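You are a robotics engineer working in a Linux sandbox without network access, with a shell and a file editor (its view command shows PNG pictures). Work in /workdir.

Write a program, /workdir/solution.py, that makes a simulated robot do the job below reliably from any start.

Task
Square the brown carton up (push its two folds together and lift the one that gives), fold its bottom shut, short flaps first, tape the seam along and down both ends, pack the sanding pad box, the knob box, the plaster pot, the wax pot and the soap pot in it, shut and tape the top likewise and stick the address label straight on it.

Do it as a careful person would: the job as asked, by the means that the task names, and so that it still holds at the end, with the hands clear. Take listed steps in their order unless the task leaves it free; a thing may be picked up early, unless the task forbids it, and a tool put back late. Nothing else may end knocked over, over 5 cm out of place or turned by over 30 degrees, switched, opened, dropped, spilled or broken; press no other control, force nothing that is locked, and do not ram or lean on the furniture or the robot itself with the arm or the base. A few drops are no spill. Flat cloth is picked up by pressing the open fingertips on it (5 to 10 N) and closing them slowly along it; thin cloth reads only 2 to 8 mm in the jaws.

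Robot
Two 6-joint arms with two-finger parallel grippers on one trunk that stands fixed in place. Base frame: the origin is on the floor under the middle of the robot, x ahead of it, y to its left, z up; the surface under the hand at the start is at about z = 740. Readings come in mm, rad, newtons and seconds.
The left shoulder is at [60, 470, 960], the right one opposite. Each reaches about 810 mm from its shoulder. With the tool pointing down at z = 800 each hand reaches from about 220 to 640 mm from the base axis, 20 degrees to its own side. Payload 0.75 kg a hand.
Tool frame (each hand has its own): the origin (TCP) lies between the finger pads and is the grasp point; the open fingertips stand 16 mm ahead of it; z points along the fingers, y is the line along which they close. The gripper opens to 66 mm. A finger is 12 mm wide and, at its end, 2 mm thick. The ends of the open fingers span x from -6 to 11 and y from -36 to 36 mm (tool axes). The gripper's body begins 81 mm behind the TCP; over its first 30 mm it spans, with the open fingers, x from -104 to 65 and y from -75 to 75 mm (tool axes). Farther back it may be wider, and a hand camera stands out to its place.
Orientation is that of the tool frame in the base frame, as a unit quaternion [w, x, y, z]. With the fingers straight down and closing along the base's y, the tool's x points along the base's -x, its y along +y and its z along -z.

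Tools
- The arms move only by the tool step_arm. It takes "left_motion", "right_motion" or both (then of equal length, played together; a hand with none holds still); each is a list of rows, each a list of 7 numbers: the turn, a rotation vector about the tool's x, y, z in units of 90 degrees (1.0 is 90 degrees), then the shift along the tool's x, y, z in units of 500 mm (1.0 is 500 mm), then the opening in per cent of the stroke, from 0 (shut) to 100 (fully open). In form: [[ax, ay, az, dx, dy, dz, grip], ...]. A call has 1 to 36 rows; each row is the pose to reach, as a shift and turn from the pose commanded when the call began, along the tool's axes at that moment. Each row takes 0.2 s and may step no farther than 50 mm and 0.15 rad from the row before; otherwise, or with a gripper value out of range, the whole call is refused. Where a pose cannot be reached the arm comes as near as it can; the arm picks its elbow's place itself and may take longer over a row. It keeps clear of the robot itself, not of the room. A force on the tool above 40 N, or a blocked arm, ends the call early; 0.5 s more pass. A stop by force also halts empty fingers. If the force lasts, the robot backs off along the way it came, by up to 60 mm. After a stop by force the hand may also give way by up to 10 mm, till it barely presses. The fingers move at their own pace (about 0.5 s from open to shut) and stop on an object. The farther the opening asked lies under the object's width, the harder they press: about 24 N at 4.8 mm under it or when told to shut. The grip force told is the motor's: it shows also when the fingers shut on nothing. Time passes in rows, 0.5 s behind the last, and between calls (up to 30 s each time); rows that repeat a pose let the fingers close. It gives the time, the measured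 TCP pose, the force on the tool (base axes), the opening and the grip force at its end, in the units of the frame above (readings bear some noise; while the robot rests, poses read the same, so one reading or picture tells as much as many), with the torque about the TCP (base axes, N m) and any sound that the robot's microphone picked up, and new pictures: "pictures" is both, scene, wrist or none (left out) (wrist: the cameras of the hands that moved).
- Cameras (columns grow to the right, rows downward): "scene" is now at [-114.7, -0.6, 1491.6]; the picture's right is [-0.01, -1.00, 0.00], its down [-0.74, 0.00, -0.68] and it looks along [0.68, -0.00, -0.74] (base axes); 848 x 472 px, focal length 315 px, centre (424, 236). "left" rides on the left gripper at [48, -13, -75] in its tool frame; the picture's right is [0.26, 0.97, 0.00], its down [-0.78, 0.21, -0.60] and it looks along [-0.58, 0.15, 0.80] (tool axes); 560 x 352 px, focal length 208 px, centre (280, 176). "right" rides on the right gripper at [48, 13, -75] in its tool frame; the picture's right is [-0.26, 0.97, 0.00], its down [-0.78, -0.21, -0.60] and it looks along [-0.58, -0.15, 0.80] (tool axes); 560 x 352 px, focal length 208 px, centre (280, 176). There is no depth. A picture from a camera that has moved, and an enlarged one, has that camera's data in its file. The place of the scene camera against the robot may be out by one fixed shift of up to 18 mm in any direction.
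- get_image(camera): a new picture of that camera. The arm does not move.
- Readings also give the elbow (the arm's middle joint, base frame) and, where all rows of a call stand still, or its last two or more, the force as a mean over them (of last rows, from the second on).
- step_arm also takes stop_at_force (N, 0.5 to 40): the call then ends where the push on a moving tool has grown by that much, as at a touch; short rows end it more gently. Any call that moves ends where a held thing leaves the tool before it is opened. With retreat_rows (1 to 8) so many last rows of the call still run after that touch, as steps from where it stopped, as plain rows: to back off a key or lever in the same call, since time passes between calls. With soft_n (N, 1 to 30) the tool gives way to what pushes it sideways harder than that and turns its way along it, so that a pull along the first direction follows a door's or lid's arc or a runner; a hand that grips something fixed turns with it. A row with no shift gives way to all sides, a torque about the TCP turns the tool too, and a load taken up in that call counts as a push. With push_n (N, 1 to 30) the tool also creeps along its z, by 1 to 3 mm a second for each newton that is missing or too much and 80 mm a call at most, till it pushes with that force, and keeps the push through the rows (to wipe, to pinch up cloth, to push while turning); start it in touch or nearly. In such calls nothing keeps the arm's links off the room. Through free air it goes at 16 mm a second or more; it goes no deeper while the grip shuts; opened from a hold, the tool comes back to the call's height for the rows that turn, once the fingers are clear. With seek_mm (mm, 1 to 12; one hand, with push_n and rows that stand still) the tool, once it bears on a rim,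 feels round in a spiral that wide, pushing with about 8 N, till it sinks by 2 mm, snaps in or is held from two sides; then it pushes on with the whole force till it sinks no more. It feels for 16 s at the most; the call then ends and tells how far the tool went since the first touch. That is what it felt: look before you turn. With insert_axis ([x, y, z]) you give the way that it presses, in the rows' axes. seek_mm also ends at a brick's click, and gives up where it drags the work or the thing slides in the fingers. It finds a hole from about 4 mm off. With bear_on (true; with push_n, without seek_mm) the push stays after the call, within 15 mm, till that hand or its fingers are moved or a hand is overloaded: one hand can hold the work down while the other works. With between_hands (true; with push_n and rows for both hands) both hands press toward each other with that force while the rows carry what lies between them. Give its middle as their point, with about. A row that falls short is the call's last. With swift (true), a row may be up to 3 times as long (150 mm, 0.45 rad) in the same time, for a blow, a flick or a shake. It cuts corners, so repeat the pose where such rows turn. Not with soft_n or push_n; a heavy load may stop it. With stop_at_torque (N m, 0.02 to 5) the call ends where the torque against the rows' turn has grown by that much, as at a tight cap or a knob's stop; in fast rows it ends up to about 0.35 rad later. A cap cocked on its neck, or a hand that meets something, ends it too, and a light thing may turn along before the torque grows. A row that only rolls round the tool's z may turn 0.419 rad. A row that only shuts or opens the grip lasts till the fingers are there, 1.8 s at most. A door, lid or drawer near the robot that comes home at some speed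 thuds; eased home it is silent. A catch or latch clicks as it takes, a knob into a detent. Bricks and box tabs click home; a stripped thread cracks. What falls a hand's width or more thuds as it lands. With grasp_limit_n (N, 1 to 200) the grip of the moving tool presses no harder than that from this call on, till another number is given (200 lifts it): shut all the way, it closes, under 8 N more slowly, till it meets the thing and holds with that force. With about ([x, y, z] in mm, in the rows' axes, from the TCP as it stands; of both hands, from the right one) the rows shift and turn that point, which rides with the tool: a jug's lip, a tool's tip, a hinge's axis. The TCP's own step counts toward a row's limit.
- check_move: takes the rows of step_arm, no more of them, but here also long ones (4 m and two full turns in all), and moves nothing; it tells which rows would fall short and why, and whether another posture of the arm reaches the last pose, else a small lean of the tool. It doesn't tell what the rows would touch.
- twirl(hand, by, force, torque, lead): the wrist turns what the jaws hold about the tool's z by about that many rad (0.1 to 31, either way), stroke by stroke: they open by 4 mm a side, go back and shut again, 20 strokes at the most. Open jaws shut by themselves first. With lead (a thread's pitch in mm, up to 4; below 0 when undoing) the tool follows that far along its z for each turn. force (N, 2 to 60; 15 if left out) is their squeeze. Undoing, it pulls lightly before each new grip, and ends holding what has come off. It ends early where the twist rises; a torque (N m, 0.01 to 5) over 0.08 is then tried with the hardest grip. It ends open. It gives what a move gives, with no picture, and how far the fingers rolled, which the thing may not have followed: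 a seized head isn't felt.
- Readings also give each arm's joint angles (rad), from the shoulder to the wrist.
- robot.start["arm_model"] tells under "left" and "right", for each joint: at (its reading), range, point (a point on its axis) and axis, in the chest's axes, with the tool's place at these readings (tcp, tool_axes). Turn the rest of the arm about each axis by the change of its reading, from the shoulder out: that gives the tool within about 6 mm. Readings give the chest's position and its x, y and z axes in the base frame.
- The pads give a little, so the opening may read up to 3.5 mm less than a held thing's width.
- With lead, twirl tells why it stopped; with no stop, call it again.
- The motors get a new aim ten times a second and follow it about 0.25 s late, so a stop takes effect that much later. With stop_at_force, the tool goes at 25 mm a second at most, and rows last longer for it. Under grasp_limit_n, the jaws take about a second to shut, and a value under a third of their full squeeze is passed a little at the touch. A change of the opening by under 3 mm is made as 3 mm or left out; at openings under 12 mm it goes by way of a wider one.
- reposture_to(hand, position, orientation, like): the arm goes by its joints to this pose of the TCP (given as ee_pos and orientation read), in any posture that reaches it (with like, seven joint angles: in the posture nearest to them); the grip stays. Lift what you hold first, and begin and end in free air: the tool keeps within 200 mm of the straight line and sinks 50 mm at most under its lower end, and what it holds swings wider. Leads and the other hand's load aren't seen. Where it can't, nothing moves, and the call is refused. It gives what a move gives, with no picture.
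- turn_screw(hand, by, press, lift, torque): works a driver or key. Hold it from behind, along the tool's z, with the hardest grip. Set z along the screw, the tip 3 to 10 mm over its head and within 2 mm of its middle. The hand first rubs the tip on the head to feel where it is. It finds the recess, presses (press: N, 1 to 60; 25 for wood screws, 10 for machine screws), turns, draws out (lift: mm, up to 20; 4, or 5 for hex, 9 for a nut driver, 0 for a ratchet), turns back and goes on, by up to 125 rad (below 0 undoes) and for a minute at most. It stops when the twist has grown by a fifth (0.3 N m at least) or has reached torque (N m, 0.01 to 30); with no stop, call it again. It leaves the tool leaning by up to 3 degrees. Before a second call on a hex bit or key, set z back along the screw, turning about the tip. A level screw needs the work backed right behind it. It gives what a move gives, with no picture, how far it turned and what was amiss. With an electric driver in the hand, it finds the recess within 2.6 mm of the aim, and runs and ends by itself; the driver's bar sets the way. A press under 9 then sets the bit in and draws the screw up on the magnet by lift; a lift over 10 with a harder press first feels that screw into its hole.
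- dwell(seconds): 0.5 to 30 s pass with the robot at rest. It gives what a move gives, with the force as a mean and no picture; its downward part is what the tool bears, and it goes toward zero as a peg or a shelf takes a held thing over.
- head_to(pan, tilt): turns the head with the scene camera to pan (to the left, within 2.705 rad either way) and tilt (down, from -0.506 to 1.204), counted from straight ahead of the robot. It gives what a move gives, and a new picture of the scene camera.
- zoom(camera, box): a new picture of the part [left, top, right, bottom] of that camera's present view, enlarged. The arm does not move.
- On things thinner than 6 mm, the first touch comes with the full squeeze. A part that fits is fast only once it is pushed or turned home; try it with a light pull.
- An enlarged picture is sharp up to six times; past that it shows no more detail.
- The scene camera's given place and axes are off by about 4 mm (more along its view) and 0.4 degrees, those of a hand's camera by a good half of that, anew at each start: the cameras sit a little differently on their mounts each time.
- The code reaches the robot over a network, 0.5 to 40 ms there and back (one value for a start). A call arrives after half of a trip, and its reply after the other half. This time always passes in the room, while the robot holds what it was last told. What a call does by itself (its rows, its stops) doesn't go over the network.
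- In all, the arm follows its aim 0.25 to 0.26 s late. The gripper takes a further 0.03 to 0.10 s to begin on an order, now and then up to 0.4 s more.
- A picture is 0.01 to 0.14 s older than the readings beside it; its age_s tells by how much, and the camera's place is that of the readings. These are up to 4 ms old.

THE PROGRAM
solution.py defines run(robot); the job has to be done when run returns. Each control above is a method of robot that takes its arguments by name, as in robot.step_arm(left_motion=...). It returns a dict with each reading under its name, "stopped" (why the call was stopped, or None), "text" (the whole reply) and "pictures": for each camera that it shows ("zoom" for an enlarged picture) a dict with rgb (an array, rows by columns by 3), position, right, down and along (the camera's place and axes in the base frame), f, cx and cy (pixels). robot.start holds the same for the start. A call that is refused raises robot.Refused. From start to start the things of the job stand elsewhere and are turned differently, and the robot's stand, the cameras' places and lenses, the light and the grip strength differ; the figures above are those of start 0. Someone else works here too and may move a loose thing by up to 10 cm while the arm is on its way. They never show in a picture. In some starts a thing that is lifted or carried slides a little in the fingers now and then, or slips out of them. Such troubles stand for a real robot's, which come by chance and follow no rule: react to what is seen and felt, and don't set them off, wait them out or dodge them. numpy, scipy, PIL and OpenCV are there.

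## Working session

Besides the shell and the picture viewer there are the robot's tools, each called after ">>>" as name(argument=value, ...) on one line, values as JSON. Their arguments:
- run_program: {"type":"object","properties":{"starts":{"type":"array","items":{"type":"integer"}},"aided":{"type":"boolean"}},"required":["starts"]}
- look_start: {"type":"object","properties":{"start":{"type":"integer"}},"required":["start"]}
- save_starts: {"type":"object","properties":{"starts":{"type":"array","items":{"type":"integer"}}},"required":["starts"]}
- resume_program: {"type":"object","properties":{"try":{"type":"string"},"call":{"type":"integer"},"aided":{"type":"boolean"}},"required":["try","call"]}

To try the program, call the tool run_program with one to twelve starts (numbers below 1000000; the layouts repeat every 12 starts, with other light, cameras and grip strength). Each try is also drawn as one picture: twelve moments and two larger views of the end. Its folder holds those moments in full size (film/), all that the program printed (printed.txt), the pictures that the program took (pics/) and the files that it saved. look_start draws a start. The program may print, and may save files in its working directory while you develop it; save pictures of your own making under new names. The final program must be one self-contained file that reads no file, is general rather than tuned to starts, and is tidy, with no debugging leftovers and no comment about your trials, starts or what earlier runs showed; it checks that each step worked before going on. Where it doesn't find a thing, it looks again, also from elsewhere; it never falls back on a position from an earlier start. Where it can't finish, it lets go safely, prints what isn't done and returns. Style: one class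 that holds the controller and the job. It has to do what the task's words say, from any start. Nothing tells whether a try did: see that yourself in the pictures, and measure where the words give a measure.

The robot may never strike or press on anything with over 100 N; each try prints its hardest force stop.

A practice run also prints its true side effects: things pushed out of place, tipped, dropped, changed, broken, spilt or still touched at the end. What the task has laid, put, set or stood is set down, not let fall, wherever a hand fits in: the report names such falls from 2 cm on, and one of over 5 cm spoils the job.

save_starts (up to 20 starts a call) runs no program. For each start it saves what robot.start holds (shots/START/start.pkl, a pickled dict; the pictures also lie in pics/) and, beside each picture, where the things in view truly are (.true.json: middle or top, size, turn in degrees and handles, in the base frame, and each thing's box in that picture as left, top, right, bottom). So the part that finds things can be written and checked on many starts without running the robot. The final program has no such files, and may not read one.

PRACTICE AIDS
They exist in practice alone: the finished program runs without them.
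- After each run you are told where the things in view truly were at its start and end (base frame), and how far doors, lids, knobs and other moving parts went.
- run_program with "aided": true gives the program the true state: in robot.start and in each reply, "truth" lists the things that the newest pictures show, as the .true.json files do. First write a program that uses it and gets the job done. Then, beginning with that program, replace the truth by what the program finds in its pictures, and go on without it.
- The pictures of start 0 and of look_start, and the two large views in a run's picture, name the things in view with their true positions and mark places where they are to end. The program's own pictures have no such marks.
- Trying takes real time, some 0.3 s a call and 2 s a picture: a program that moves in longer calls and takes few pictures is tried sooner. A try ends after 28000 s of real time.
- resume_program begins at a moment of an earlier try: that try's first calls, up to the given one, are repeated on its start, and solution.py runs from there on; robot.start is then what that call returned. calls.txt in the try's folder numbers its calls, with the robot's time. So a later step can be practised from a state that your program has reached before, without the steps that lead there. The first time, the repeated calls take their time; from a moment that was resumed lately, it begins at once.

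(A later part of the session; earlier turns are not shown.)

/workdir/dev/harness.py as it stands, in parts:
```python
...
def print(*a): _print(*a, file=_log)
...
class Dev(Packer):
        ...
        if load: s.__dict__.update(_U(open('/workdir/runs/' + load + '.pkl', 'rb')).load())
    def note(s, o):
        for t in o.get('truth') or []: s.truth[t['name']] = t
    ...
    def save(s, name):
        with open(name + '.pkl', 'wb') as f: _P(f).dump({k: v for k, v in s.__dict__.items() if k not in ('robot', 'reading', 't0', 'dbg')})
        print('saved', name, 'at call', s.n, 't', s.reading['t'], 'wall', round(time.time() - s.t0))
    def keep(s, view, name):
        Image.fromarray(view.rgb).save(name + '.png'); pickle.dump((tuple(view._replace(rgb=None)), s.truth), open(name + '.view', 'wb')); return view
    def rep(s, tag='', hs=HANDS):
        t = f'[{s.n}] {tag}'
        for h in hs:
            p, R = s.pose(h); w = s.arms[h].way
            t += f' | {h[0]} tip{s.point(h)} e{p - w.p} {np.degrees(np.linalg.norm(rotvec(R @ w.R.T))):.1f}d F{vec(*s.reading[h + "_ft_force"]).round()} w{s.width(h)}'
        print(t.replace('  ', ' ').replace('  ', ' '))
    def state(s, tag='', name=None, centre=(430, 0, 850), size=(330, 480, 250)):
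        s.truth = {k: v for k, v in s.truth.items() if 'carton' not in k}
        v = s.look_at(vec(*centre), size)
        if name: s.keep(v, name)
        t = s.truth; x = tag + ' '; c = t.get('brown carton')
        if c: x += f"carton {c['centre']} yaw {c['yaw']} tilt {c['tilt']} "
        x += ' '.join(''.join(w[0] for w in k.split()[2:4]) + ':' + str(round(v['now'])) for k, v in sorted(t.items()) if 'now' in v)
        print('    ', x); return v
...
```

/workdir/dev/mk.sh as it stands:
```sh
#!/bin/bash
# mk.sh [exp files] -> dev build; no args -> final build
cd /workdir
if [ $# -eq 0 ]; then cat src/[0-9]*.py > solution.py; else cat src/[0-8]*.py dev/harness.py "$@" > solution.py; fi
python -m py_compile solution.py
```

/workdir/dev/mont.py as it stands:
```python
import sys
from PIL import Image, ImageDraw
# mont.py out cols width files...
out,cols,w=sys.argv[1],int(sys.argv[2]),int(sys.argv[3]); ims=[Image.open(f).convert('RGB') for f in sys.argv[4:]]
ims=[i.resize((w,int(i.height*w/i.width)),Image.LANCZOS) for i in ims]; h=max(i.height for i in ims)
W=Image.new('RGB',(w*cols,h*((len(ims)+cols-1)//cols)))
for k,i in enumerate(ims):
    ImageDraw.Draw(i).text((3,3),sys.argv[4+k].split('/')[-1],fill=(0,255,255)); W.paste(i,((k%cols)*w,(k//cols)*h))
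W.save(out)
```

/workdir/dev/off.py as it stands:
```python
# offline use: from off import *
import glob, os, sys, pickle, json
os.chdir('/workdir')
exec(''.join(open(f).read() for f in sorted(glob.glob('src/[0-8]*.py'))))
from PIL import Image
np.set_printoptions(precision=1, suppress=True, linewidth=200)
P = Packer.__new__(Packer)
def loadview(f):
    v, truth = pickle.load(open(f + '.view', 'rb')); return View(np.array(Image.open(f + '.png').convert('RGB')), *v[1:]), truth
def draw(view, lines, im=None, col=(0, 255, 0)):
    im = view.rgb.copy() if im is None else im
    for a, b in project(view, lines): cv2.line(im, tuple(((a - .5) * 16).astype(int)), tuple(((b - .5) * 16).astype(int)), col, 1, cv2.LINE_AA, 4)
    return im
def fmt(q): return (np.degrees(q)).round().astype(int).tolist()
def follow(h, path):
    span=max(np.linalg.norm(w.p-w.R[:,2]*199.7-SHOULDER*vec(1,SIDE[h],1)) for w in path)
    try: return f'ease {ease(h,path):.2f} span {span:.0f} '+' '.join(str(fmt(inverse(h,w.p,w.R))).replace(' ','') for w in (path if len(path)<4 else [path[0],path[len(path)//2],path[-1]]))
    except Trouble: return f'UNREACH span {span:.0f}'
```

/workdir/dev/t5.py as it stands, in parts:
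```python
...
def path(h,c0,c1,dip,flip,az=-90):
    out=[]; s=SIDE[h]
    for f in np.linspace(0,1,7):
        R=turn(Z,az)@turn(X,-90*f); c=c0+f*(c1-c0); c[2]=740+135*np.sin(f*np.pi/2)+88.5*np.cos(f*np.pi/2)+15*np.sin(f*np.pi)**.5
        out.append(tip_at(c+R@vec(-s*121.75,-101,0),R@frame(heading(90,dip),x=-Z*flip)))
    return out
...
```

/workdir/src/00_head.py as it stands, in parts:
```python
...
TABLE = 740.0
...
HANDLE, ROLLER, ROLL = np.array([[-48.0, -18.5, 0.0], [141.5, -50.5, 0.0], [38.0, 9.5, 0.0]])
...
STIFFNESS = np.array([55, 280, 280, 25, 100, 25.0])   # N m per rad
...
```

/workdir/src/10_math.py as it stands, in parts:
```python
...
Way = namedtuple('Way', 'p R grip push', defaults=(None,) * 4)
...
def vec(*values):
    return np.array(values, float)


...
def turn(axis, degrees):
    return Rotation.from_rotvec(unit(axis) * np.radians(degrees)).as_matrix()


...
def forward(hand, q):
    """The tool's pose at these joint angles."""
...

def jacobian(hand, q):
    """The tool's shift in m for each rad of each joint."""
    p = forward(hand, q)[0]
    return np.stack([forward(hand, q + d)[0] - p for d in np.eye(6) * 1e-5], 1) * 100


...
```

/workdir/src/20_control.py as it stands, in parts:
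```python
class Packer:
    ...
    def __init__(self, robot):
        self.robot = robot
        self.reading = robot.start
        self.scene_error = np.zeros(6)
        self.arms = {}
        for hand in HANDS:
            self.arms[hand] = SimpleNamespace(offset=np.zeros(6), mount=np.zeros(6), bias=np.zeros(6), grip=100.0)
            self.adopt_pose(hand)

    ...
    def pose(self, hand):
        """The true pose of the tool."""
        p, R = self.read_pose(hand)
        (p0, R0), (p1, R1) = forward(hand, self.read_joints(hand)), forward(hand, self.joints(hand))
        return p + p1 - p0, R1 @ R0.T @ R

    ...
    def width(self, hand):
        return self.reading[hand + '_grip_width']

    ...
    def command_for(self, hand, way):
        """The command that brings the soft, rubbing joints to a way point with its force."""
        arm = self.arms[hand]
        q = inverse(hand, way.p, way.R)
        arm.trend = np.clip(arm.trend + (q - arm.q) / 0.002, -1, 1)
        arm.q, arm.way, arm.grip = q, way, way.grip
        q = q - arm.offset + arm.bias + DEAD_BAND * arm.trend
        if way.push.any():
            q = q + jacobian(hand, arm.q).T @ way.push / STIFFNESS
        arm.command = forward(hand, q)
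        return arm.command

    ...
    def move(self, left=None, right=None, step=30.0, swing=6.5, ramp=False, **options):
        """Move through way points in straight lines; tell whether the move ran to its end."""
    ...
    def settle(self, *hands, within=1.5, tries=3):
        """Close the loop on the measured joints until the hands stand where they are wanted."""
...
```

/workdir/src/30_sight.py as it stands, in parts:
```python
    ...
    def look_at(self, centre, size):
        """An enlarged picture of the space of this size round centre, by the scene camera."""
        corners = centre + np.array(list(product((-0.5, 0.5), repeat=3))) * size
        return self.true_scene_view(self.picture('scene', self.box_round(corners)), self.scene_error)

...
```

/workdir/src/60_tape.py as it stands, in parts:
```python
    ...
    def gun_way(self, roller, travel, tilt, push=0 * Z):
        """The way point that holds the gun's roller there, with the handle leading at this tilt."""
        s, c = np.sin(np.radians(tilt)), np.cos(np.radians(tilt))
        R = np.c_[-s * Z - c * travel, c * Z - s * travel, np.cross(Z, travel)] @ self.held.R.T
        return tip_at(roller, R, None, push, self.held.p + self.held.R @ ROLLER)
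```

View /workdir/tmp/m.png

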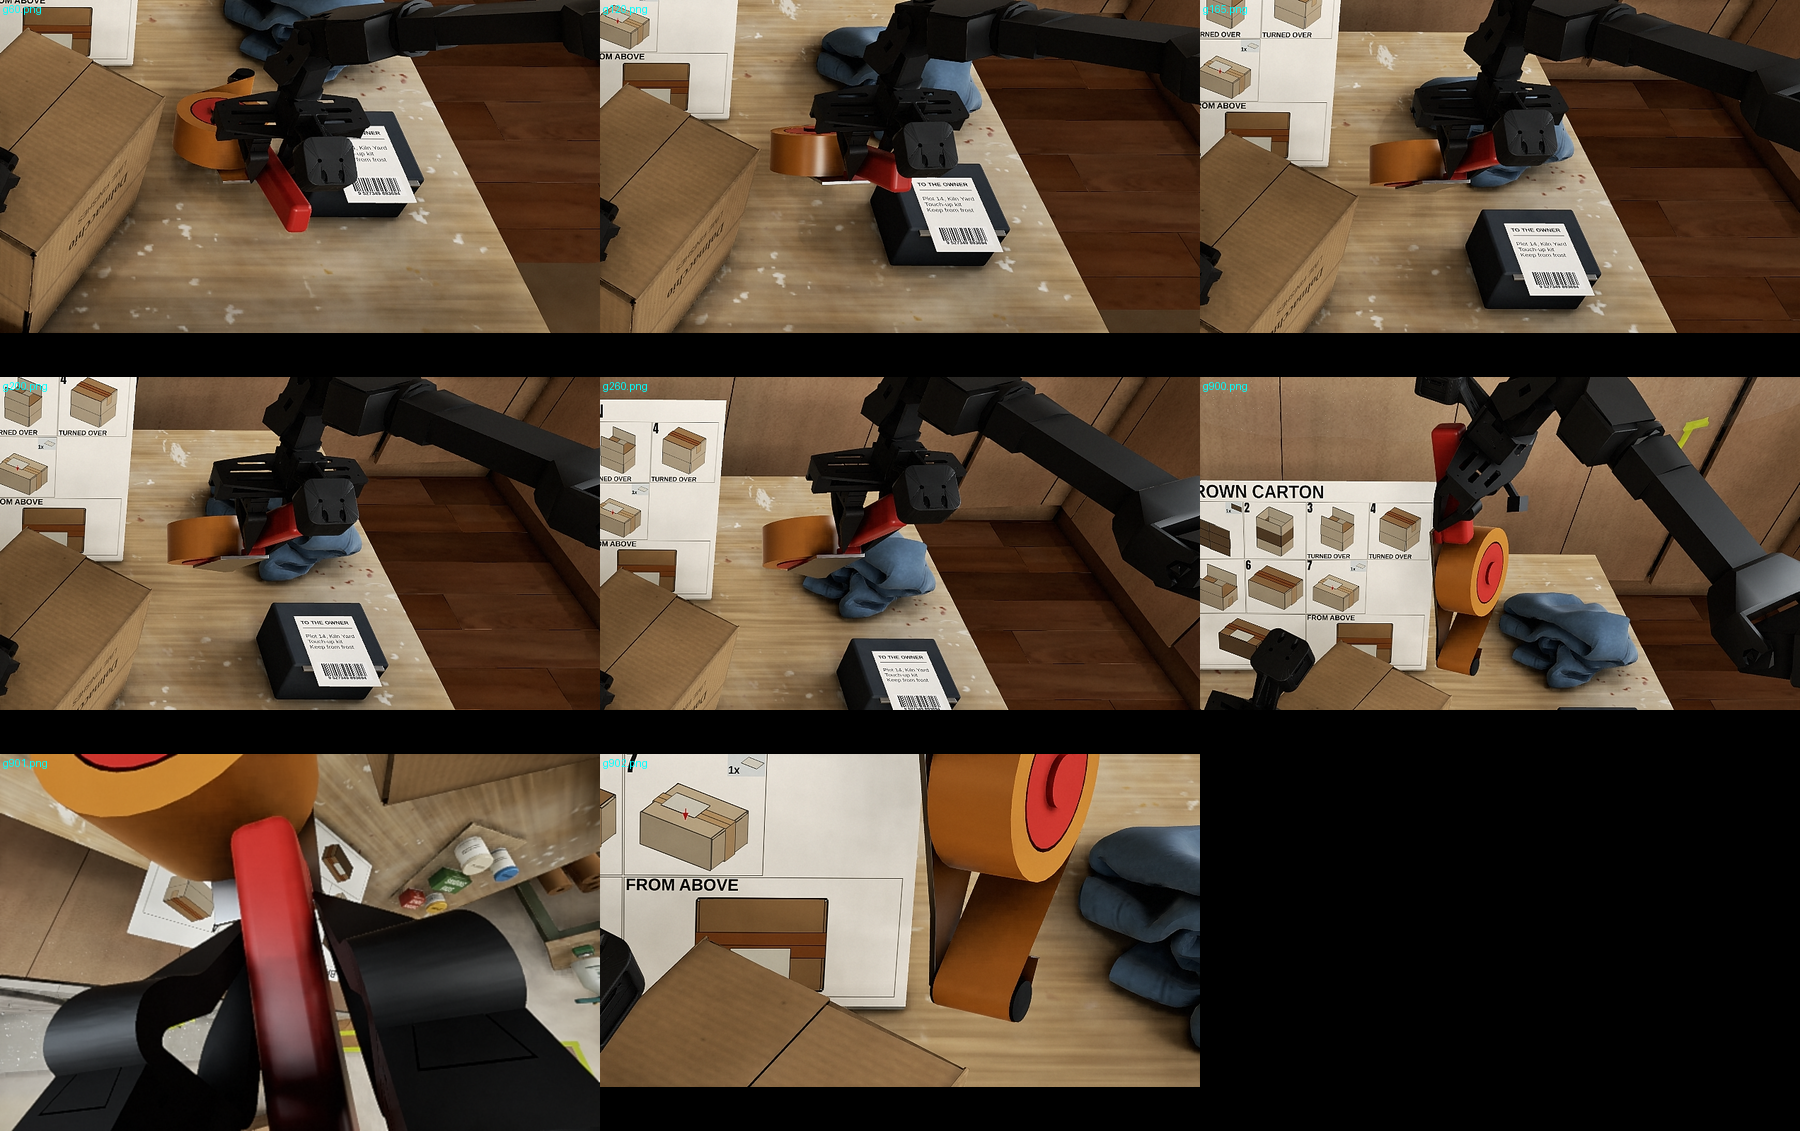

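```bash
cd /workdir
python - <<'E'
s=open('src/10_math.py').read()
s=s.replace('''def jacobian(hand, q):
    """The tool's shift in m for each rad of each joint."""
    p = forward(hand, q)[0]
    return np.stack([forward(hand, q + d)[0] - p for d in np.eye(6) * 1e-5], 1) * 100
''','''def jacobian(hand, q, point):
    """The shift in m of a point of the tool for each rad of each joint."""
    places = np.array([p + R @ point for p, R in (forward(hand, q + d) for d in np.eye(7, 6) * 1e-5)])
    return (places[:6] - places[6]).T * 100
''')
open('src/10_math.py','w').write(s)
s=open('src/20_control.py').read()
s=s.replace('''        if way.push.any():
            q = q + jacobian(hand, arm.q).T @ way.push / STIFFNESS
''','''        if way.push.any() or arm.weight:
            q = q + jacobian(hand, arm.q, arm.contact).T @ (way.push + arm.weight * Z) / STIFFNESS
''')
s=s.replace('''SimpleNamespace(offset=np.zeros(6), mount=np.zeros(6), bias=np.zeros(6), grip=100.0)''','''SimpleNamespace(offset=np.zeros(6), mount=np.zeros(6), bias=np.zeros(6), grip=100.0,
                                              weight=0.0, contact=np.zeros(3))''')
open('src/20_control.py','w').write(s)
s=open('dev/harness.py').read()
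s=s.replace("    def note(s, o):","""        for a in s.arms.values(): a.__dict__.setdefault('weight', 0.0); a.__dict__.setdefault('contact', np.zeros(3))
    def note(s, o):""")
s+='''    def roll_state(s, name, rim, size=(300, 300, 160)):
        s.rep(name)
        if DRY: return
        p, R = s.pose('right'); s.truth.pop('red tape gun', None)
        s.state('', name, rim.p + 20 * Z, size); t = s.truth.get('red tape gun')
        print('      roller', (p + R @ s.arms['right'].contact - rim.p) @ rim.R, 'M', s.reading['right_moment'], end='') if 0 else None
        x = f"      roller {(p + R @ s.arms['right'].contact - rim.p) @ rim.R} M {s.reading['right_moment']}"
        if t:
            c, h = vec(*t['centre']) + vec(1.5, -2.3, 0), vec(*t['handles'][0]) + vec(1.5, -2.3, 0)
            x += f' gun in tool {(c - p) @ R} {(h - p) @ R}'
        print(x, [k for k in s.truth if 'tape' in k and 'gun' not in k])
'''
open('dev/harness.py','w').write(s)
E
cat > dev/e1.py <<'E'
def run(robot):
    b=Dev(robot,'037_start6/hang'); OBST['carton']=((390,-54),-35.6,(247,177,186),0)
    s,c=np.sin(np.radians(47.5)),np.cos(np.radians(47.5)); H=np.c_[(c,0,s),(0,-1,0),(s,0,-c)]; b.held=Way(vec(46.8,-18,30.8),H)
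    arm=b.arms['right']; arm.contact=b.held.p+H@ROLLER; arm.weight=4.0; arm.bias*=0
    rim=Way(vec(390.5,-54.3,TABLE+188),turn(Z,-35.6)); u=rim.R[:,0]
    W=lambda e,z,tilt,fu=0,fz=0: b.gun_way(rim.p+e*u+z*Z,-u,tilt,fu*u+fz*Z)
    b.move(right=[W(175,-20,85),W(150,-55,85)],step=15); b.settle('right'); b.roll_state('t0',rim)
    b.move(right=W(135.5,-55,85),step=4); b.move(right=W(135.5,-55,85,-4)); b.roll_state('t1',rim)
    b.move(right=W(135.5,-8,85,-4),step=5); b.roll_state('t2',rim)
    b.move(right=[W(135.5,0,85,-4),W(132,8.5,84,-3,-3),W(123.5,12,83,0,-4),W(95,12,80,0,-4)],step=4); b.roll_state('t3',rim)
    b.move(right=W(45,12,80,0,-4),step=6); b.roll_state('t4',rim)
    b.move(right=W(0,12,80,0,-4),step=6); b.roll_state('t5',rim); b.save('half')
E
dev/mk.sh dev/e1.py; python dev/dry.py
```

```text
dry ok t 15 calls 7 {'left': [66, 19, 101, -54, 25, 70], 'right': [55, 10, 72, -9, 55, -1]}
```

>>> resume_program(try="037_start6", call=133, aided=true)

```text
start 6: the program ran to its end; ended at 225 s after 15 calls; force stops 0; side effects: parcel back bottom is still touched; parcel front bottom is still touched; parcel gun is still touched; picture: runs/038_start6/film.png
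truly, at the start (base frame, mm): brown carton middle [435.0, 80.0, 742.0], turned -90.0 degrees; sanding pad box middle [567.0, 392.0, 766.0], turned 114.0 degrees; brown carton inside top [390.0, 80.0, 828.0], turned -90.0 degrees; knob box middle [665.0, 388.0, 769.0], turned 114.0 degrees; plaster pot middle [502.0, 317.0, 780.0], turned 114.0 degrees; wax pot middle [630.0, 466.0, 769.0], turned 114.0 degrees; soap pot middle [467.0, 396.0, 783.0], turned 114.0 degrees; address label middle [439.0, -445.0, 815.0], turned -90.0 degrees; brown carton back bottom flap middle [341.0, -90.0, 752.0], turned to 0.0 degrees (shut 90.0, open 0.0); brown carton back wall middle [435.0, -90.0, 752.0], turned to 178.0 degrees (shut 90.0, open 0.0); brown carton front bottom flap middle [341.0, 80.0, 742.0], turned to 0.0 degrees (shut 90.0, open 0.0); brown carton left bottom flap middle [345.0, 115.0, 749.0], turned to 0.0 degrees (shut 90.0, open 0.0); brown carton back top flap middle [529.0, -90.0, 752.0], turned to 0.0 degrees (shut 90.0, open 0.0); brown carton left wall middle [435.0, 115.0, 749.0], turned to 2.0 degrees (shut 90.0, open 0.0); brown carton front top flap middle [529.0, 80.0, 742.0], turned to 0.0 degrees (shut 90.0, open 0.0); brown carton left top flap middle [525.0, 115.0, 749.0], turned to 0.0 degrees (shut 90.0, open 0.0)
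truly, at the end (base frame, mm): brown carton middle [335.0, -120.0, 876.0], turned -36.0 degrees; sanding pad box middle [567.0, 392.0, 766.0], turned 114.0 degrees; brown carton inside top [386.0, -50.0, 921.0], turned -36.0 degrees; knob box middle [665.0, 388.0, 769.0], turned 114.0 degrees; plaster pot middle [502.0, 317.0, 780.0], turned 114.0 degrees; wax pot middle [630.0, 466.0, 769.0], turned 114.0 degrees; soap pot middle [467.0, 396.0, 783.0], turned 114.0 degrees; address label middle [439.0, -445.0, 815.0], turned -90.0 degrees; brown carton left bottom flap middle [324.0, -7.0, 923.0], turned to 90.0 degrees (shut 90.0, open 0.0); brown carton back bottom flap middle [417.0, -18.0, 927.0], turned to 90.3 degrees (shut 90.0, open 0.0); red tape gun middle [408.0, -69.0, 1090.0], turned -37.0 degrees; brown carton front bottom flap middle [361.0, -85.0, 927.0], turned to 89.9 degrees (shut 90.0, open 0.0); brown carton left wall middle [290.0, 20.0, 876.0], turned to 87.7 degrees (shut 90.0, open 0.0); brown carton back wall middle [443.0, 17.0, 876.0], turned to 92.3 degrees (shut 90.0, open 0.0); brown carton right bottom flap middle [454.0, -97.0, 923.0], turned to 90.0 degrees (shut 90.0, open 0.0); brown carton left top flap middle [290.0, 20.0, 786.0], turned to -0.0 degrees (shut 90.0, open 0.0)
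truly, parts that move: brown carton back bottom flap turns from 90 (shut) to 0 (open) degrees: 0 at the start, 0 to 90.3 on the way, 90.3 at the end; brown carton back wall turns from 90 (shut) to 0 (open) degrees: 178 at the start, 92.3 to 178 on the way, 92.3 at the end; brown carton front bottom flap turns from 90 (shut) to 0 (open) degrees: 0 at the start, 0 to 89.9 on the way, 89.9 at the end; brown carton left bottom flap turns from 90 (shut) to 0 (open) degrees: 0 at the start, 0 to 90 on the way, 90 at the end; brown carton back top flap turns from 90 (shut) to 0 (open) degrees: 0 at the start, 0 to 0 on the way, 0 at the end; brown carton left wall turns from 90 (shut) to 0 (open) degrees: 2 at the start, 2 to 87.7 on the way, 87.7 at the end; brown carton front top flap turns from 90 (shut) to 0 (open) degrees: 0 at the start, 0 to 2.3 on the way, 2.3 at the end; brown carton left top flap turns from 90 (shut) to 0 (open) degrees: 0 at the start, 0 to 0 on the way, -0 at the end
```

```bash
cd /workdir; r=$(ls -d runs/* | tail -1); echo $r; cat $r/log.txt; rm -f tmp/m.png; python dev/mont.py tmp/m.png 3 600 $(ls $r/t*.png | sort -V)
```

```text
runs/038_start6
[136] t0 | l tip[349.9 -10.3 934.3] e[-1.2 -1.5 5.2] 0.7d F[-0. 0. 14.] w54.7 | r tip[ 538.7 -132.8 1057.4] e[-0.5 -0.3 -0.4] 0.6d F[ 2. 0. -7.] w21.8
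      carton [335.0, -120.0, 876.0] yaw -36.0 tilt 90 bb:90 bw:92 fb:90 lb:90 lt:0 lw:88 rb:90
      roller [147.9  -0.4 -55.2] M [0.18, -0.03, 0.01] gun in tool [ 45.4 -15.9  31.6] [-17.5   2.  -36.5] []
[139] t1 | l tip[350. -10.3 934.3] e[-1. -1.5 5.2] 0.7d F[-1. 0. 13.] w54.7 | r tip[ 524.6 -122.5 1059.6] e[-2.8 1.2 1.7] 1.5d F[12. -0. -3.] w22.1
      carton [336.0, -120.0, 876.0] yaw -36.0 tilt 90 bb:90 bw:92 fb:90 lb:90 lt:0 lw:88 rb:90
      roller [128.    1.9 -53. ] M [-0.64, -0.76, 0.11] gun in tool [ 45.9 -18.1  30.9] [-17.7   4.6 -36.5] []
   [141] !! heard: rip, rip
[141] t2 | l tip[350.1 -10.2 934.5] e[-0.9 -1.4 5.4] 0.7d F[-1. 0. 14.] w54.7 | r tip[ 521.3 -119.1 1109.6] e[-5.9 4.5 4.6] 2.2d F[-4. -9. -9.] w22.4
      carton [335.0, -120.0, 877.0] yaw -36.0 tilt 90 bb:90 bw:92 fb:90 lb:90 lt:0 lw:88 rb:90
      roller [121.    3.5  -2.9] M [-0.35, -0.71, 0.12] gun in tool [ 45.6 -19.8  30.7] [-16.4   6.5 -36.6] []
   [143] !! heard: rip
[143] t3 | l tip[350.2 -10.1 934.2] e[-0.9 -1.3 5.1] 0.7d F[-1. -1. 14.] w54.7 | r tip[ 481. -92.7 1128.1] e[-0.5 -1.6 2.5] 0.5d F[8. 4. 3.] w21.8
      carton [335.0, -120.0, 876.0] yaw -36.0 tilt 90 bb:90 bw:92 fb:90 lb:90 lt:0 lw:88 rb:90
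      roller [96.4 -0.6 14.4] M [0.01, 0.1, 0.06] gun in tool [ 46.3 -16.7  31.8] [-16.8   2.9 -36.4] []
[145] t4 | l tip[350.3 -10. 934.2] e[-0.8 -1.2 5.1] 0.7d F[-2. -1. 14.] w54.7 | r tip[ 439. -63.9 1128.1] e[-1.8 -1.9 2.5] 0.5d F[6. 5. 1.] w21.8
      carton [335.0, -120.0, 876.0] yaw -36.0 tilt 90 bb:90 bw:92 fb:90 lb:90 lt:0 lw:88 rb:90
      roller [45.8 -2.  14.5] M [0.01, 0.08, 0.07] gun in tool [ 47.2 -16.2  31. ] [-15.8   3.2 -37.4] []
   [147] !! heard: snap
[147] t5 | l tip[350.3 -10. 934.1] e[-0.8 -1.2 5.1] 0.6d F[-1. 0. 14.] w54.7 | r tip[ 403.1 -38. 1128.2] e[-1.2 -2.3 2.6] 0.4d F[ 4. 4. -1.] w21.8
      carton [335.0, -120.0, 876.0] yaw -36.0 tilt 90 bb:90 bw:92 fb:90 lb:90 lt:0 lw:88 rb:90
      roller [ 1.5 -2.  14.6] M [0.15, -0.06, 0.07] gun in tool [ 47.6 -17.4  31.1] [-15.2   2.8 -37.7] []
saved half at call 148 t 225.4 wall 50
```

View /workdir/tmp/m.png

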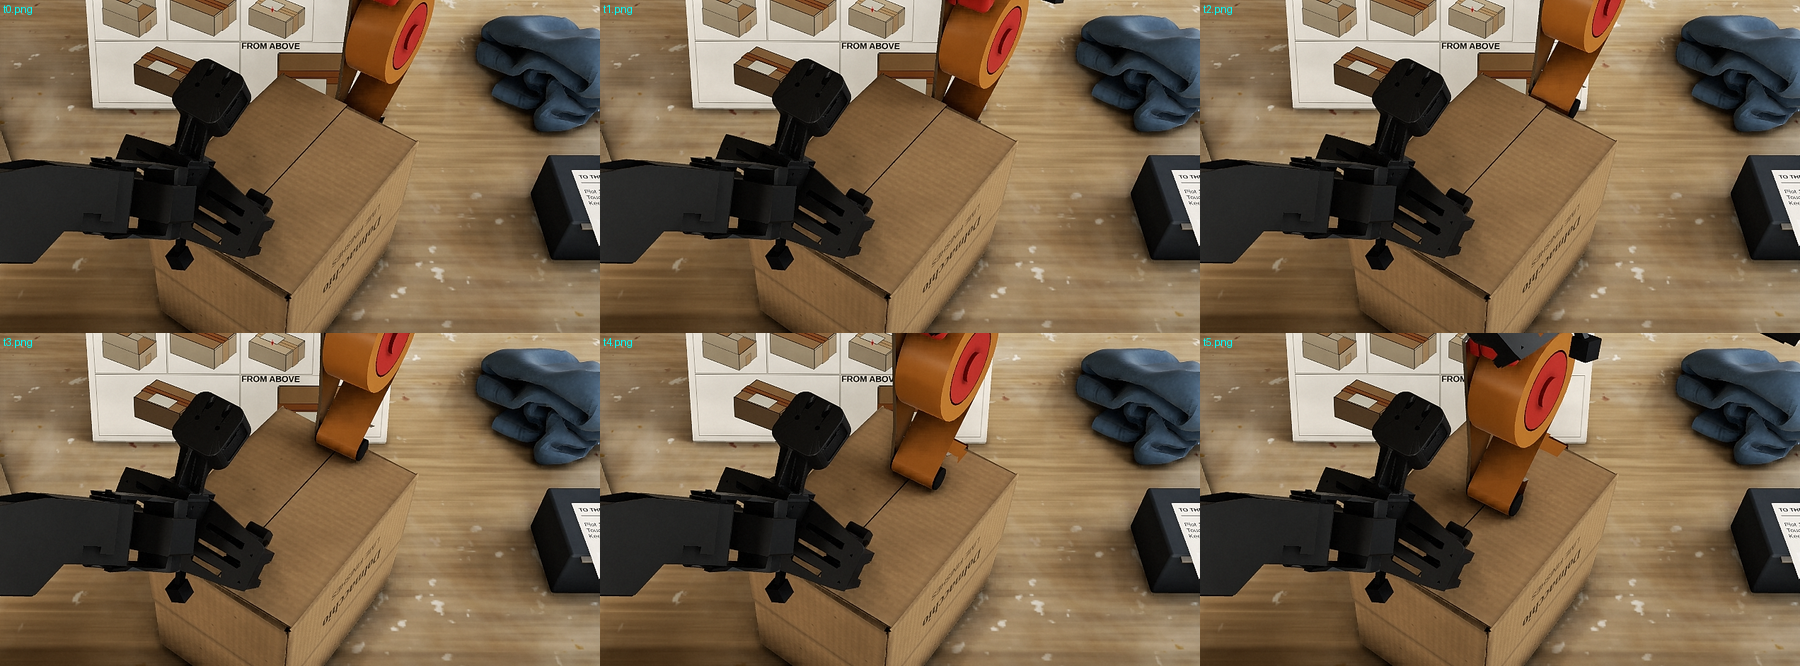

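```bash
cd /workdir; python - <<'E'
from PIL import Image
W=Image.new('RGB',(1800,1200))
for i,k in enumerate((2,3,4,5)):
    im=Image.open(f'runs/038_start6/t{k}.png').crop((340,20,640,300)).resize((600,560),Image.LANCZOS); W.paste(im,((i%3)*600,(i//3)*560))
W.crop((0,0,1800,1120)).save('tmp/m.png')
E
ls runs/038_start6/film; cat runs/038_start6/calls.txt | tail -16 | cut -c1-200; python - <<'E'
import sys; sys.path.insert(0,'/workdir/dev')
from off import *
for k in (3,5):
  v,t=loadview(f'runs/038_start6/t{k}'); print(list(t)); print(t['red tape gun'])
E
```

```text
00_180s.png
01_180s.png
02_191s.png
03_191s.png
04_191s.png
05_205s.png
06_205s.png
07_221s.png
08_221s.png
09_221s.png
10_225s.png
11_225s.png
133 207.6 s zoom
134 209.3 s step_arm
135 210.2 s step_arm
136 210.9 s step_arm
137 210.9 s zoom
138 212.5 s step_arm
139 213.2 s step_arm
140 213.2 s zoom
141 216.0 s step_arm
142 216.0 s zoom
143 220.5 s step_arm
144 220.5 s zoom
145 223.1 s step_arm
146 223.1 s zoom
147 225.4 s step_arm
148 225.4 s zoom
['sanding pad box', 'knob box', 'plaster pot', 'wax pot', 'soap pot', 'address label', 'label feeder', 'goods board', 'brown carton', 'brown carton inside', 'brown carton left bottom flap', 'brown carton back bottom flap', 'red tape gun', 'brown carton front bottom flap', 'brown carton left wall', 'brown carton back wall', 'brown carton right bottom flap', 'brown carton left top flap']
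{'name': 'red tape gun', 'centre': [486.0, -122.0, 1090.0], 'size': [307.0, 125.0, 58.0], 'yaw': -37.0, 'tilt': 90, 'foot_top_z': [927.0, 1253.0], 'handles': [[457.0, -101.0, 1178.0]]}
['sanding pad box', 'knob box', 'plaster pot', 'wax pot', 'soap pot', 'address label', 'label feeder', 'goods board', 'brown carton', 'brown carton inside', 'brown carton left bottom flap', 'brown carton back bottom flap', 'red tape gun', 'brown carton front bottom flap', 'brown carton left wall', 'brown carton back wall', 'brown carton right bottom flap', 'brown carton left top flap']
{'name': 'red tape gun', 'centre': [408.0, -69.0, 1090.0], 'size': [307.0, 125.0, 58.0], 'yaw': -37.0, 'tilt': 89, 'foot_top_z': [926.0, 1253.0], 'handles': [[378.0, -48.0, 1178.0]]}
```

View /workdir/tmp/m.png

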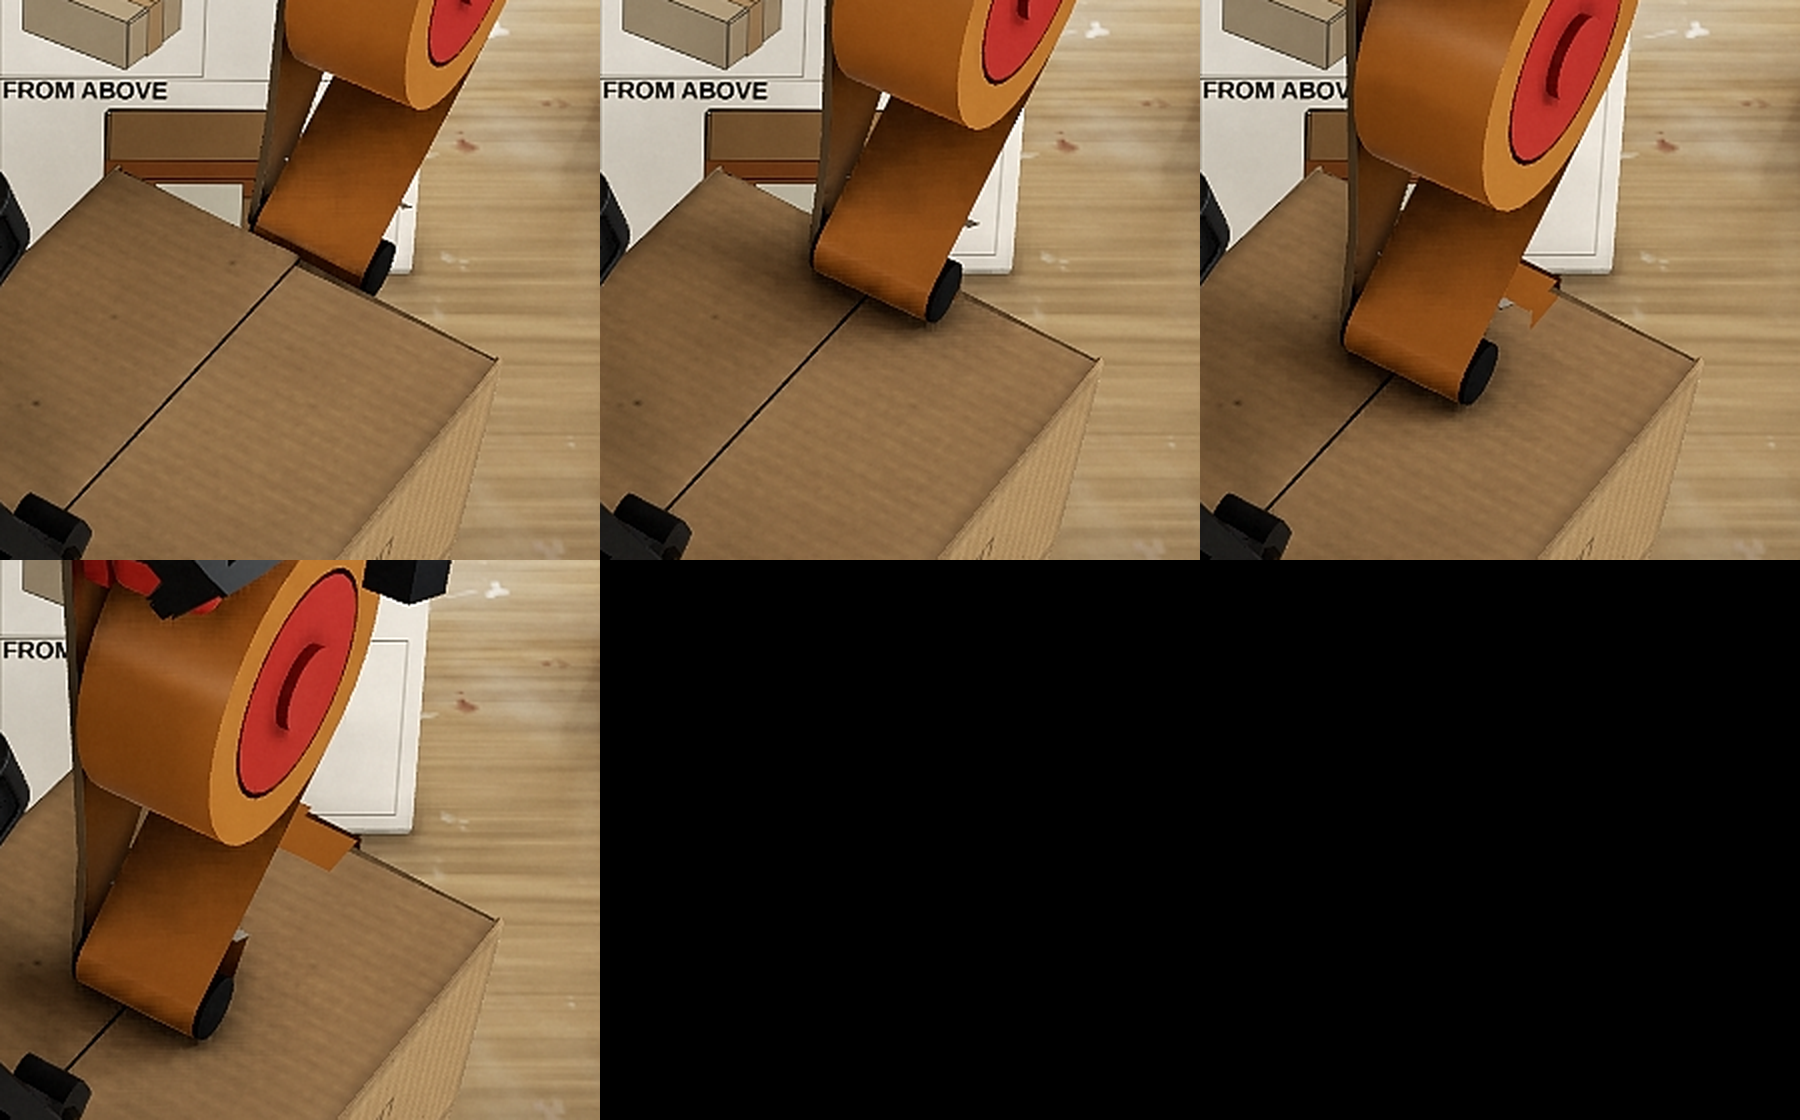

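```bash
cd /workdir; python - <<'E'
s=open('dev/harness.py').read()
a=s.index("    def roll_state")
s=s[:a]+'''    def roll_state(s, name, rim, size=(110, 110, 70), at=None):
        if DRY: return
        p, R = s.pose('right'); s.truth.pop('red tape gun', None); r = p + R @ s.arms['right'].contact
        s.keep(s.look_at(r + 15 * rim.R[:, 0] if at is None else at, size), name); t = s.truth.get('red tape gun')
        x = f"[{s.n}] {name} roller {(r - rim.p) @ rim.R} F{(vec(*s.reading['right_ft_force']) @ rim.R).round()} w{s.width('right')}"
        if t:
            c, h = vec(*t['centre']) + vec(1.5, -2.3, 0), vec(*t['handles'][0]) + vec(1.5, -2.3, 0)
            x += f" low {t['foot_top_z'][0]} tilt {t['tilt']} in tool {(c - p) @ R} {(h - p) @ R}"
        c = s.truth['brown carton']; x += f" C{c['centre']} {c['yaw']} {c['tilt']} " + ' '.join(str(s.truth.get(f'brown carton {k} bottom flap', {}).get('now')) for k in ('front', 'back'))
        print(x)
'''
open('dev/harness.py','w').write(s)
E
cat > dev/e1.py <<'E'
def run(robot):
    b=Dev(robot,'037_start6/hang'); OBST['carton']=((390,-54),-35.6,(247,177,186),0)
    s,c=np.sin(np.radians(47.5)),np.cos(np.radians(47.5)); H=np.c_[(c,0,s),(0,-1,0),(s,0,-c)]; b.held=Way(vec(46.8,-18,30.8),H)
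    arm=b.arms['right']; arm.contact=b.held.p+H@ROLLER; arm.weight=4.0; arm.bias*=0
    rim=Way(vec(390.5,-54.3,TABLE+188),turn(Z,-35.6)); u=rim.R[:,0]
    W=lambda e,z,tilt,fu=0,fz=0: b.gun_way(rim.p+e*u+z*Z,-u,tilt,fu*u+fz*Z)
    b.move(right=[W(175,-20,85),W(150,-55,85)],step=15); b.settle('right')
    b.move(right=W(135.5,-55,85),step=4); b.move(right=W(135.5,-55,85,-3))
    b.move(right=W(135.5,-8,85,-3),step=5)
    b.move(right=[W(135.5,0,85,-3),W(132,8.5,84,-2,-3),W(123.5,12,80,0,-5)],step=4); b.roll_state('t0',rim)
    b.move(right=W(114,12,55,0,-7),step=4); b.roll_state('t1',rim)
    for i,e in enumerate((102,90,78,66,54,42,30)):
        b.move(right=W(e,12,55,0,-7),step=4); b.roll_state(f't{i+2}',rim)
    b.save('half')
E
dev/mk.sh dev/e1.py; python dev/dry.py
```

```text
  dry[12] run:771 {'HANDS': 10.92}
  dry[13] run:771 {'HANDS': 4.84}
dry ok t 22 calls 13 {'left': [66, 19, 101, -54, 25, 70], 'right': [70, 13, 77, -43, 58, 15]}
```

```bash
cd /workdir; sed -i 's/(102,90,78,66,54,42,30)/(104,94,84,74,64,54)/' dev/e1.py; dev/mk.sh dev/e1.py; python dev/dry.py
```

```text
dry ok t 21 calls 12 {'left': [66, 19, 101, -54, 25, 70], 'right': [67, 12, 79, -42, 55, 13]}
```

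>>> resume_program(try="037_start6", call=133, aided=true)

```text
start 6: the program ran to its end; ended at 232 s after 22 calls; force stops 0; side effects: parcel back bottom is still touched; parcel front bottom is still touched; parcel gun is still touched; picture: runs/039_start6/film.png
truly, at the start (base frame, mm): brown carton middle [435.0, 80.0, 742.0], turned -90.0 degrees; sanding pad box middle [567.0, 392.0, 766.0], turned 114.0 degrees; brown carton inside top [390.0, 80.0, 828.0], turned -90.0 degrees; knob box middle [665.0, 388.0, 769.0], turned 114.0 degrees; plaster pot middle [502.0, 317.0, 780.0], turned 114.0 degrees; wax pot middle [630.0, 466.0, 769.0], turned 114.0 degrees; soap pot middle [467.0, 396.0, 783.0], turned 114.0 degrees; address label middle [439.0, -445.0, 815.0], turned -90.0 degrees; brown carton back bottom flap middle [341.0, -90.0, 752.0], turned to 0.0 degrees (shut 90.0, open 0.0); brown carton back wall middle [435.0, -90.0, 752.0], turned to 178.0 degrees (shut 90.0, open 0.0); brown carton front bottom flap middle [341.0, 80.0, 742.0], turned to 0.0 degrees (shut 90.0, open 0.0); brown carton left bottom flap middle [345.0, 115.0, 749.0], turned to 0.0 degrees (shut 90.0, open 0.0); brown carton back top flap middle [529.0, -90.0, 752.0], turned to 0.0 degrees (shut 90.0, open 0.0); brown carton left wall middle [435.0, 115.0, 749.0], turned to 2.0 degrees (shut 90.0, open 0.0); brown carton front top flap middle [529.0, 80.0, 742.0], turned to 0.0 degrees (shut 90.0, open 0.0); brown carton left top flap middle [525.0, 115.0, 749.0], turned to 0.0 degrees (shut 90.0, open 0.0)
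truly, at the end (base frame, mm): brown carton middle [335.0, -120.0, 876.0], turned -36.0 degrees; sanding pad box middle [567.0, 392.0, 766.0], turned 114.0 degrees; brown carton inside top [386.0, -50.0, 921.0], turned -36.0 degrees; knob box middle [665.0, 388.0, 769.0], turned 114.0 degrees; plaster pot middle [502.0, 317.0, 780.0], turned 114.0 degrees; wax pot middle [630.0, 466.0, 769.0], turned 114.0 degrees; soap pot middle [467.0, 396.0, 783.0], turned 114.0 degrees; address label middle [439.0, -445.0, 815.0], turned -90.0 degrees; brown carton left bottom flap middle [324.0, -7.0, 923.0], turned to 90.0 degrees (shut 90.0, open 0.0); brown carton back bottom flap middle [417.0, -18.0, 927.0], turned to 90.3 degrees (shut 90.0, open 0.0); red tape gun middle [396.0, -62.0, 1084.0], turned -37.0 degrees; brown carton front bottom flap middle [361.0, -85.0, 927.0], turned to 90.0 degrees (shut 90.0, open 0.0); brown carton left wall middle [290.0, 20.0, 876.0], turned to 87.7 degrees (shut 90.0, open 0.0); brown carton back wall middle [443.0, 17.0, 876.0], turned to 92.3 degrees (shut 90.0, open 0.0); brown carton right bottom flap middle [454.0, -97.0, 923.0], turned to 90.0 degrees (shut 90.0, open 0.0); brown carton left top flap middle [290.0, 20.0, 786.0], turned to -0.0 degrees (shut 90.0, open 0.0)
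truly, parts that move: brown carton back bottom flap turns from 90 (shut) to 0 (open) degrees: 0 at the start, 0 to 90.3 on the way, 90.3 at the end; brown carton back wall turns from 90 (shut) to 0 (open) degrees: 178 at the start, 92.3 to 178 on the way, 92.3 at the end; brown carton front bottom flap turns from 90 (shut) to 0 (open) degrees: 0 at the start, 0 to 90 on the way, 90 at the end; brown carton left bottom flap turns from 90 (shut) to 0 (open) degrees: 0 at the start, 0 to 90 on the way, 90 at the end; brown carton back top flap turns from 90 (shut) to 0 (open) degrees: 0 at the start, 0 to 0 on the way, 0 at the end; brown carton left wall turns from 90 (shut) to 0 (open) degrees: 2 at the start, 2 to 87.7 on the way, 87.7 at the end; brown carton front top flap turns from 90 (shut) to 0 (open) degrees: 0 at the start, 0 to 0 on the way, 0 at the end; brown carton left top flap turns from 90 (shut) to 0 (open) degrees: 0 at the start, 0 to 0 on the way, -0 at the end
```

```bash
cd /workdir; r=$(ls -d runs/* | tail -1); echo $r; cat $r/log.txt; rm -f tmp/m.png; python dev/mont.py tmp/m.png 3 600 $(ls $r/t*.png | sort -V)
```

```text
runs/039_start6
   [139] !! heard: rip
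   [140] !! heard: rip
[141] t0 roller [127.9  -5.5   5.1] F[ 4. 10.  1.] w21.8 low 918.0 tilt 88 in tool [ 45.9 -17.3  30.5] [-16.4   3.6 -37.5] C[335.0, -120.0, 876.0] -36.0 90 89.8 90.3
[143] t1 roller [122.4  -6.5   9.7] F[2. 4. 4.] w21.8 low 922.0 tilt 88 in tool [ 45.8 -17.3  29.9] [-16.7   2.6 -38.6] C[335.0, -120.0, 876.0] -36.0 90 89.8 90.3
[145] t2 roller [103.6  -3.9  11. ] F[ 2. -6. -2.] w21.8 low 923.0 tilt 89 in tool [ 45.9 -17.1  30.3] [-16.5   3.3 -38.3] C[335.0, -120.0, 876.0] -36.0 90 90.0 90.3
[147] t3 roller [94.2 -4.2 10.9] F[ 2. -6. -2.] w21.8 low 923.0 tilt 89 in tool [ 46.4 -17.1  29.9] [-16.7   2.5 -38.5] C[335.0, -120.0, 876.0] -36.0 90 90.0 90.3
   [148] !! heard: rip
[149] t4 roller [82.7 -4.7 10.8] F[ 3. -7. -2.] w21.8 low 923.0 tilt 89 in tool [ 46.5 -17.2  30. ] [-16.4   2.8 -38.5] C[335.0, -120.0, 876.0] -36.0 90 90.0 90.3
[151] t5 roller [73.7 -4.4 10.9] F[ 2. -6. -1.] w21.8 low 923.0 tilt 89 in tool [ 46.7 -17.   29.5] [-16.2   2.4 -39. ] C[335.0, -120.0, 876.0] -36.0 90 90.0 90.3
   [152] !! heard: rip
[153] t6 roller [64.1 -4.4 10.9] F[ 2. -6. -2.] w21.8 low 923.0 tilt 89 in tool [ 46.2 -16.8  29.7] [-16.8   2.6 -38.8] C[335.0, -120.0, 876.0] -36.0 90 90.0 90.3
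   [154] !! heard: rip
[155] t7 roller [52.2 -4.2 11.1] F[ 2. -6. -2.] w21.8 low 923.0 tilt 89 in tool [ 47.1 -17.2  29.7] [-15.9   2.5 -38.8] C[335.0, -120.0, 876.0] -36.0 90 90.0 90.3
saved half at call 155 t 231.9 wall 77
```

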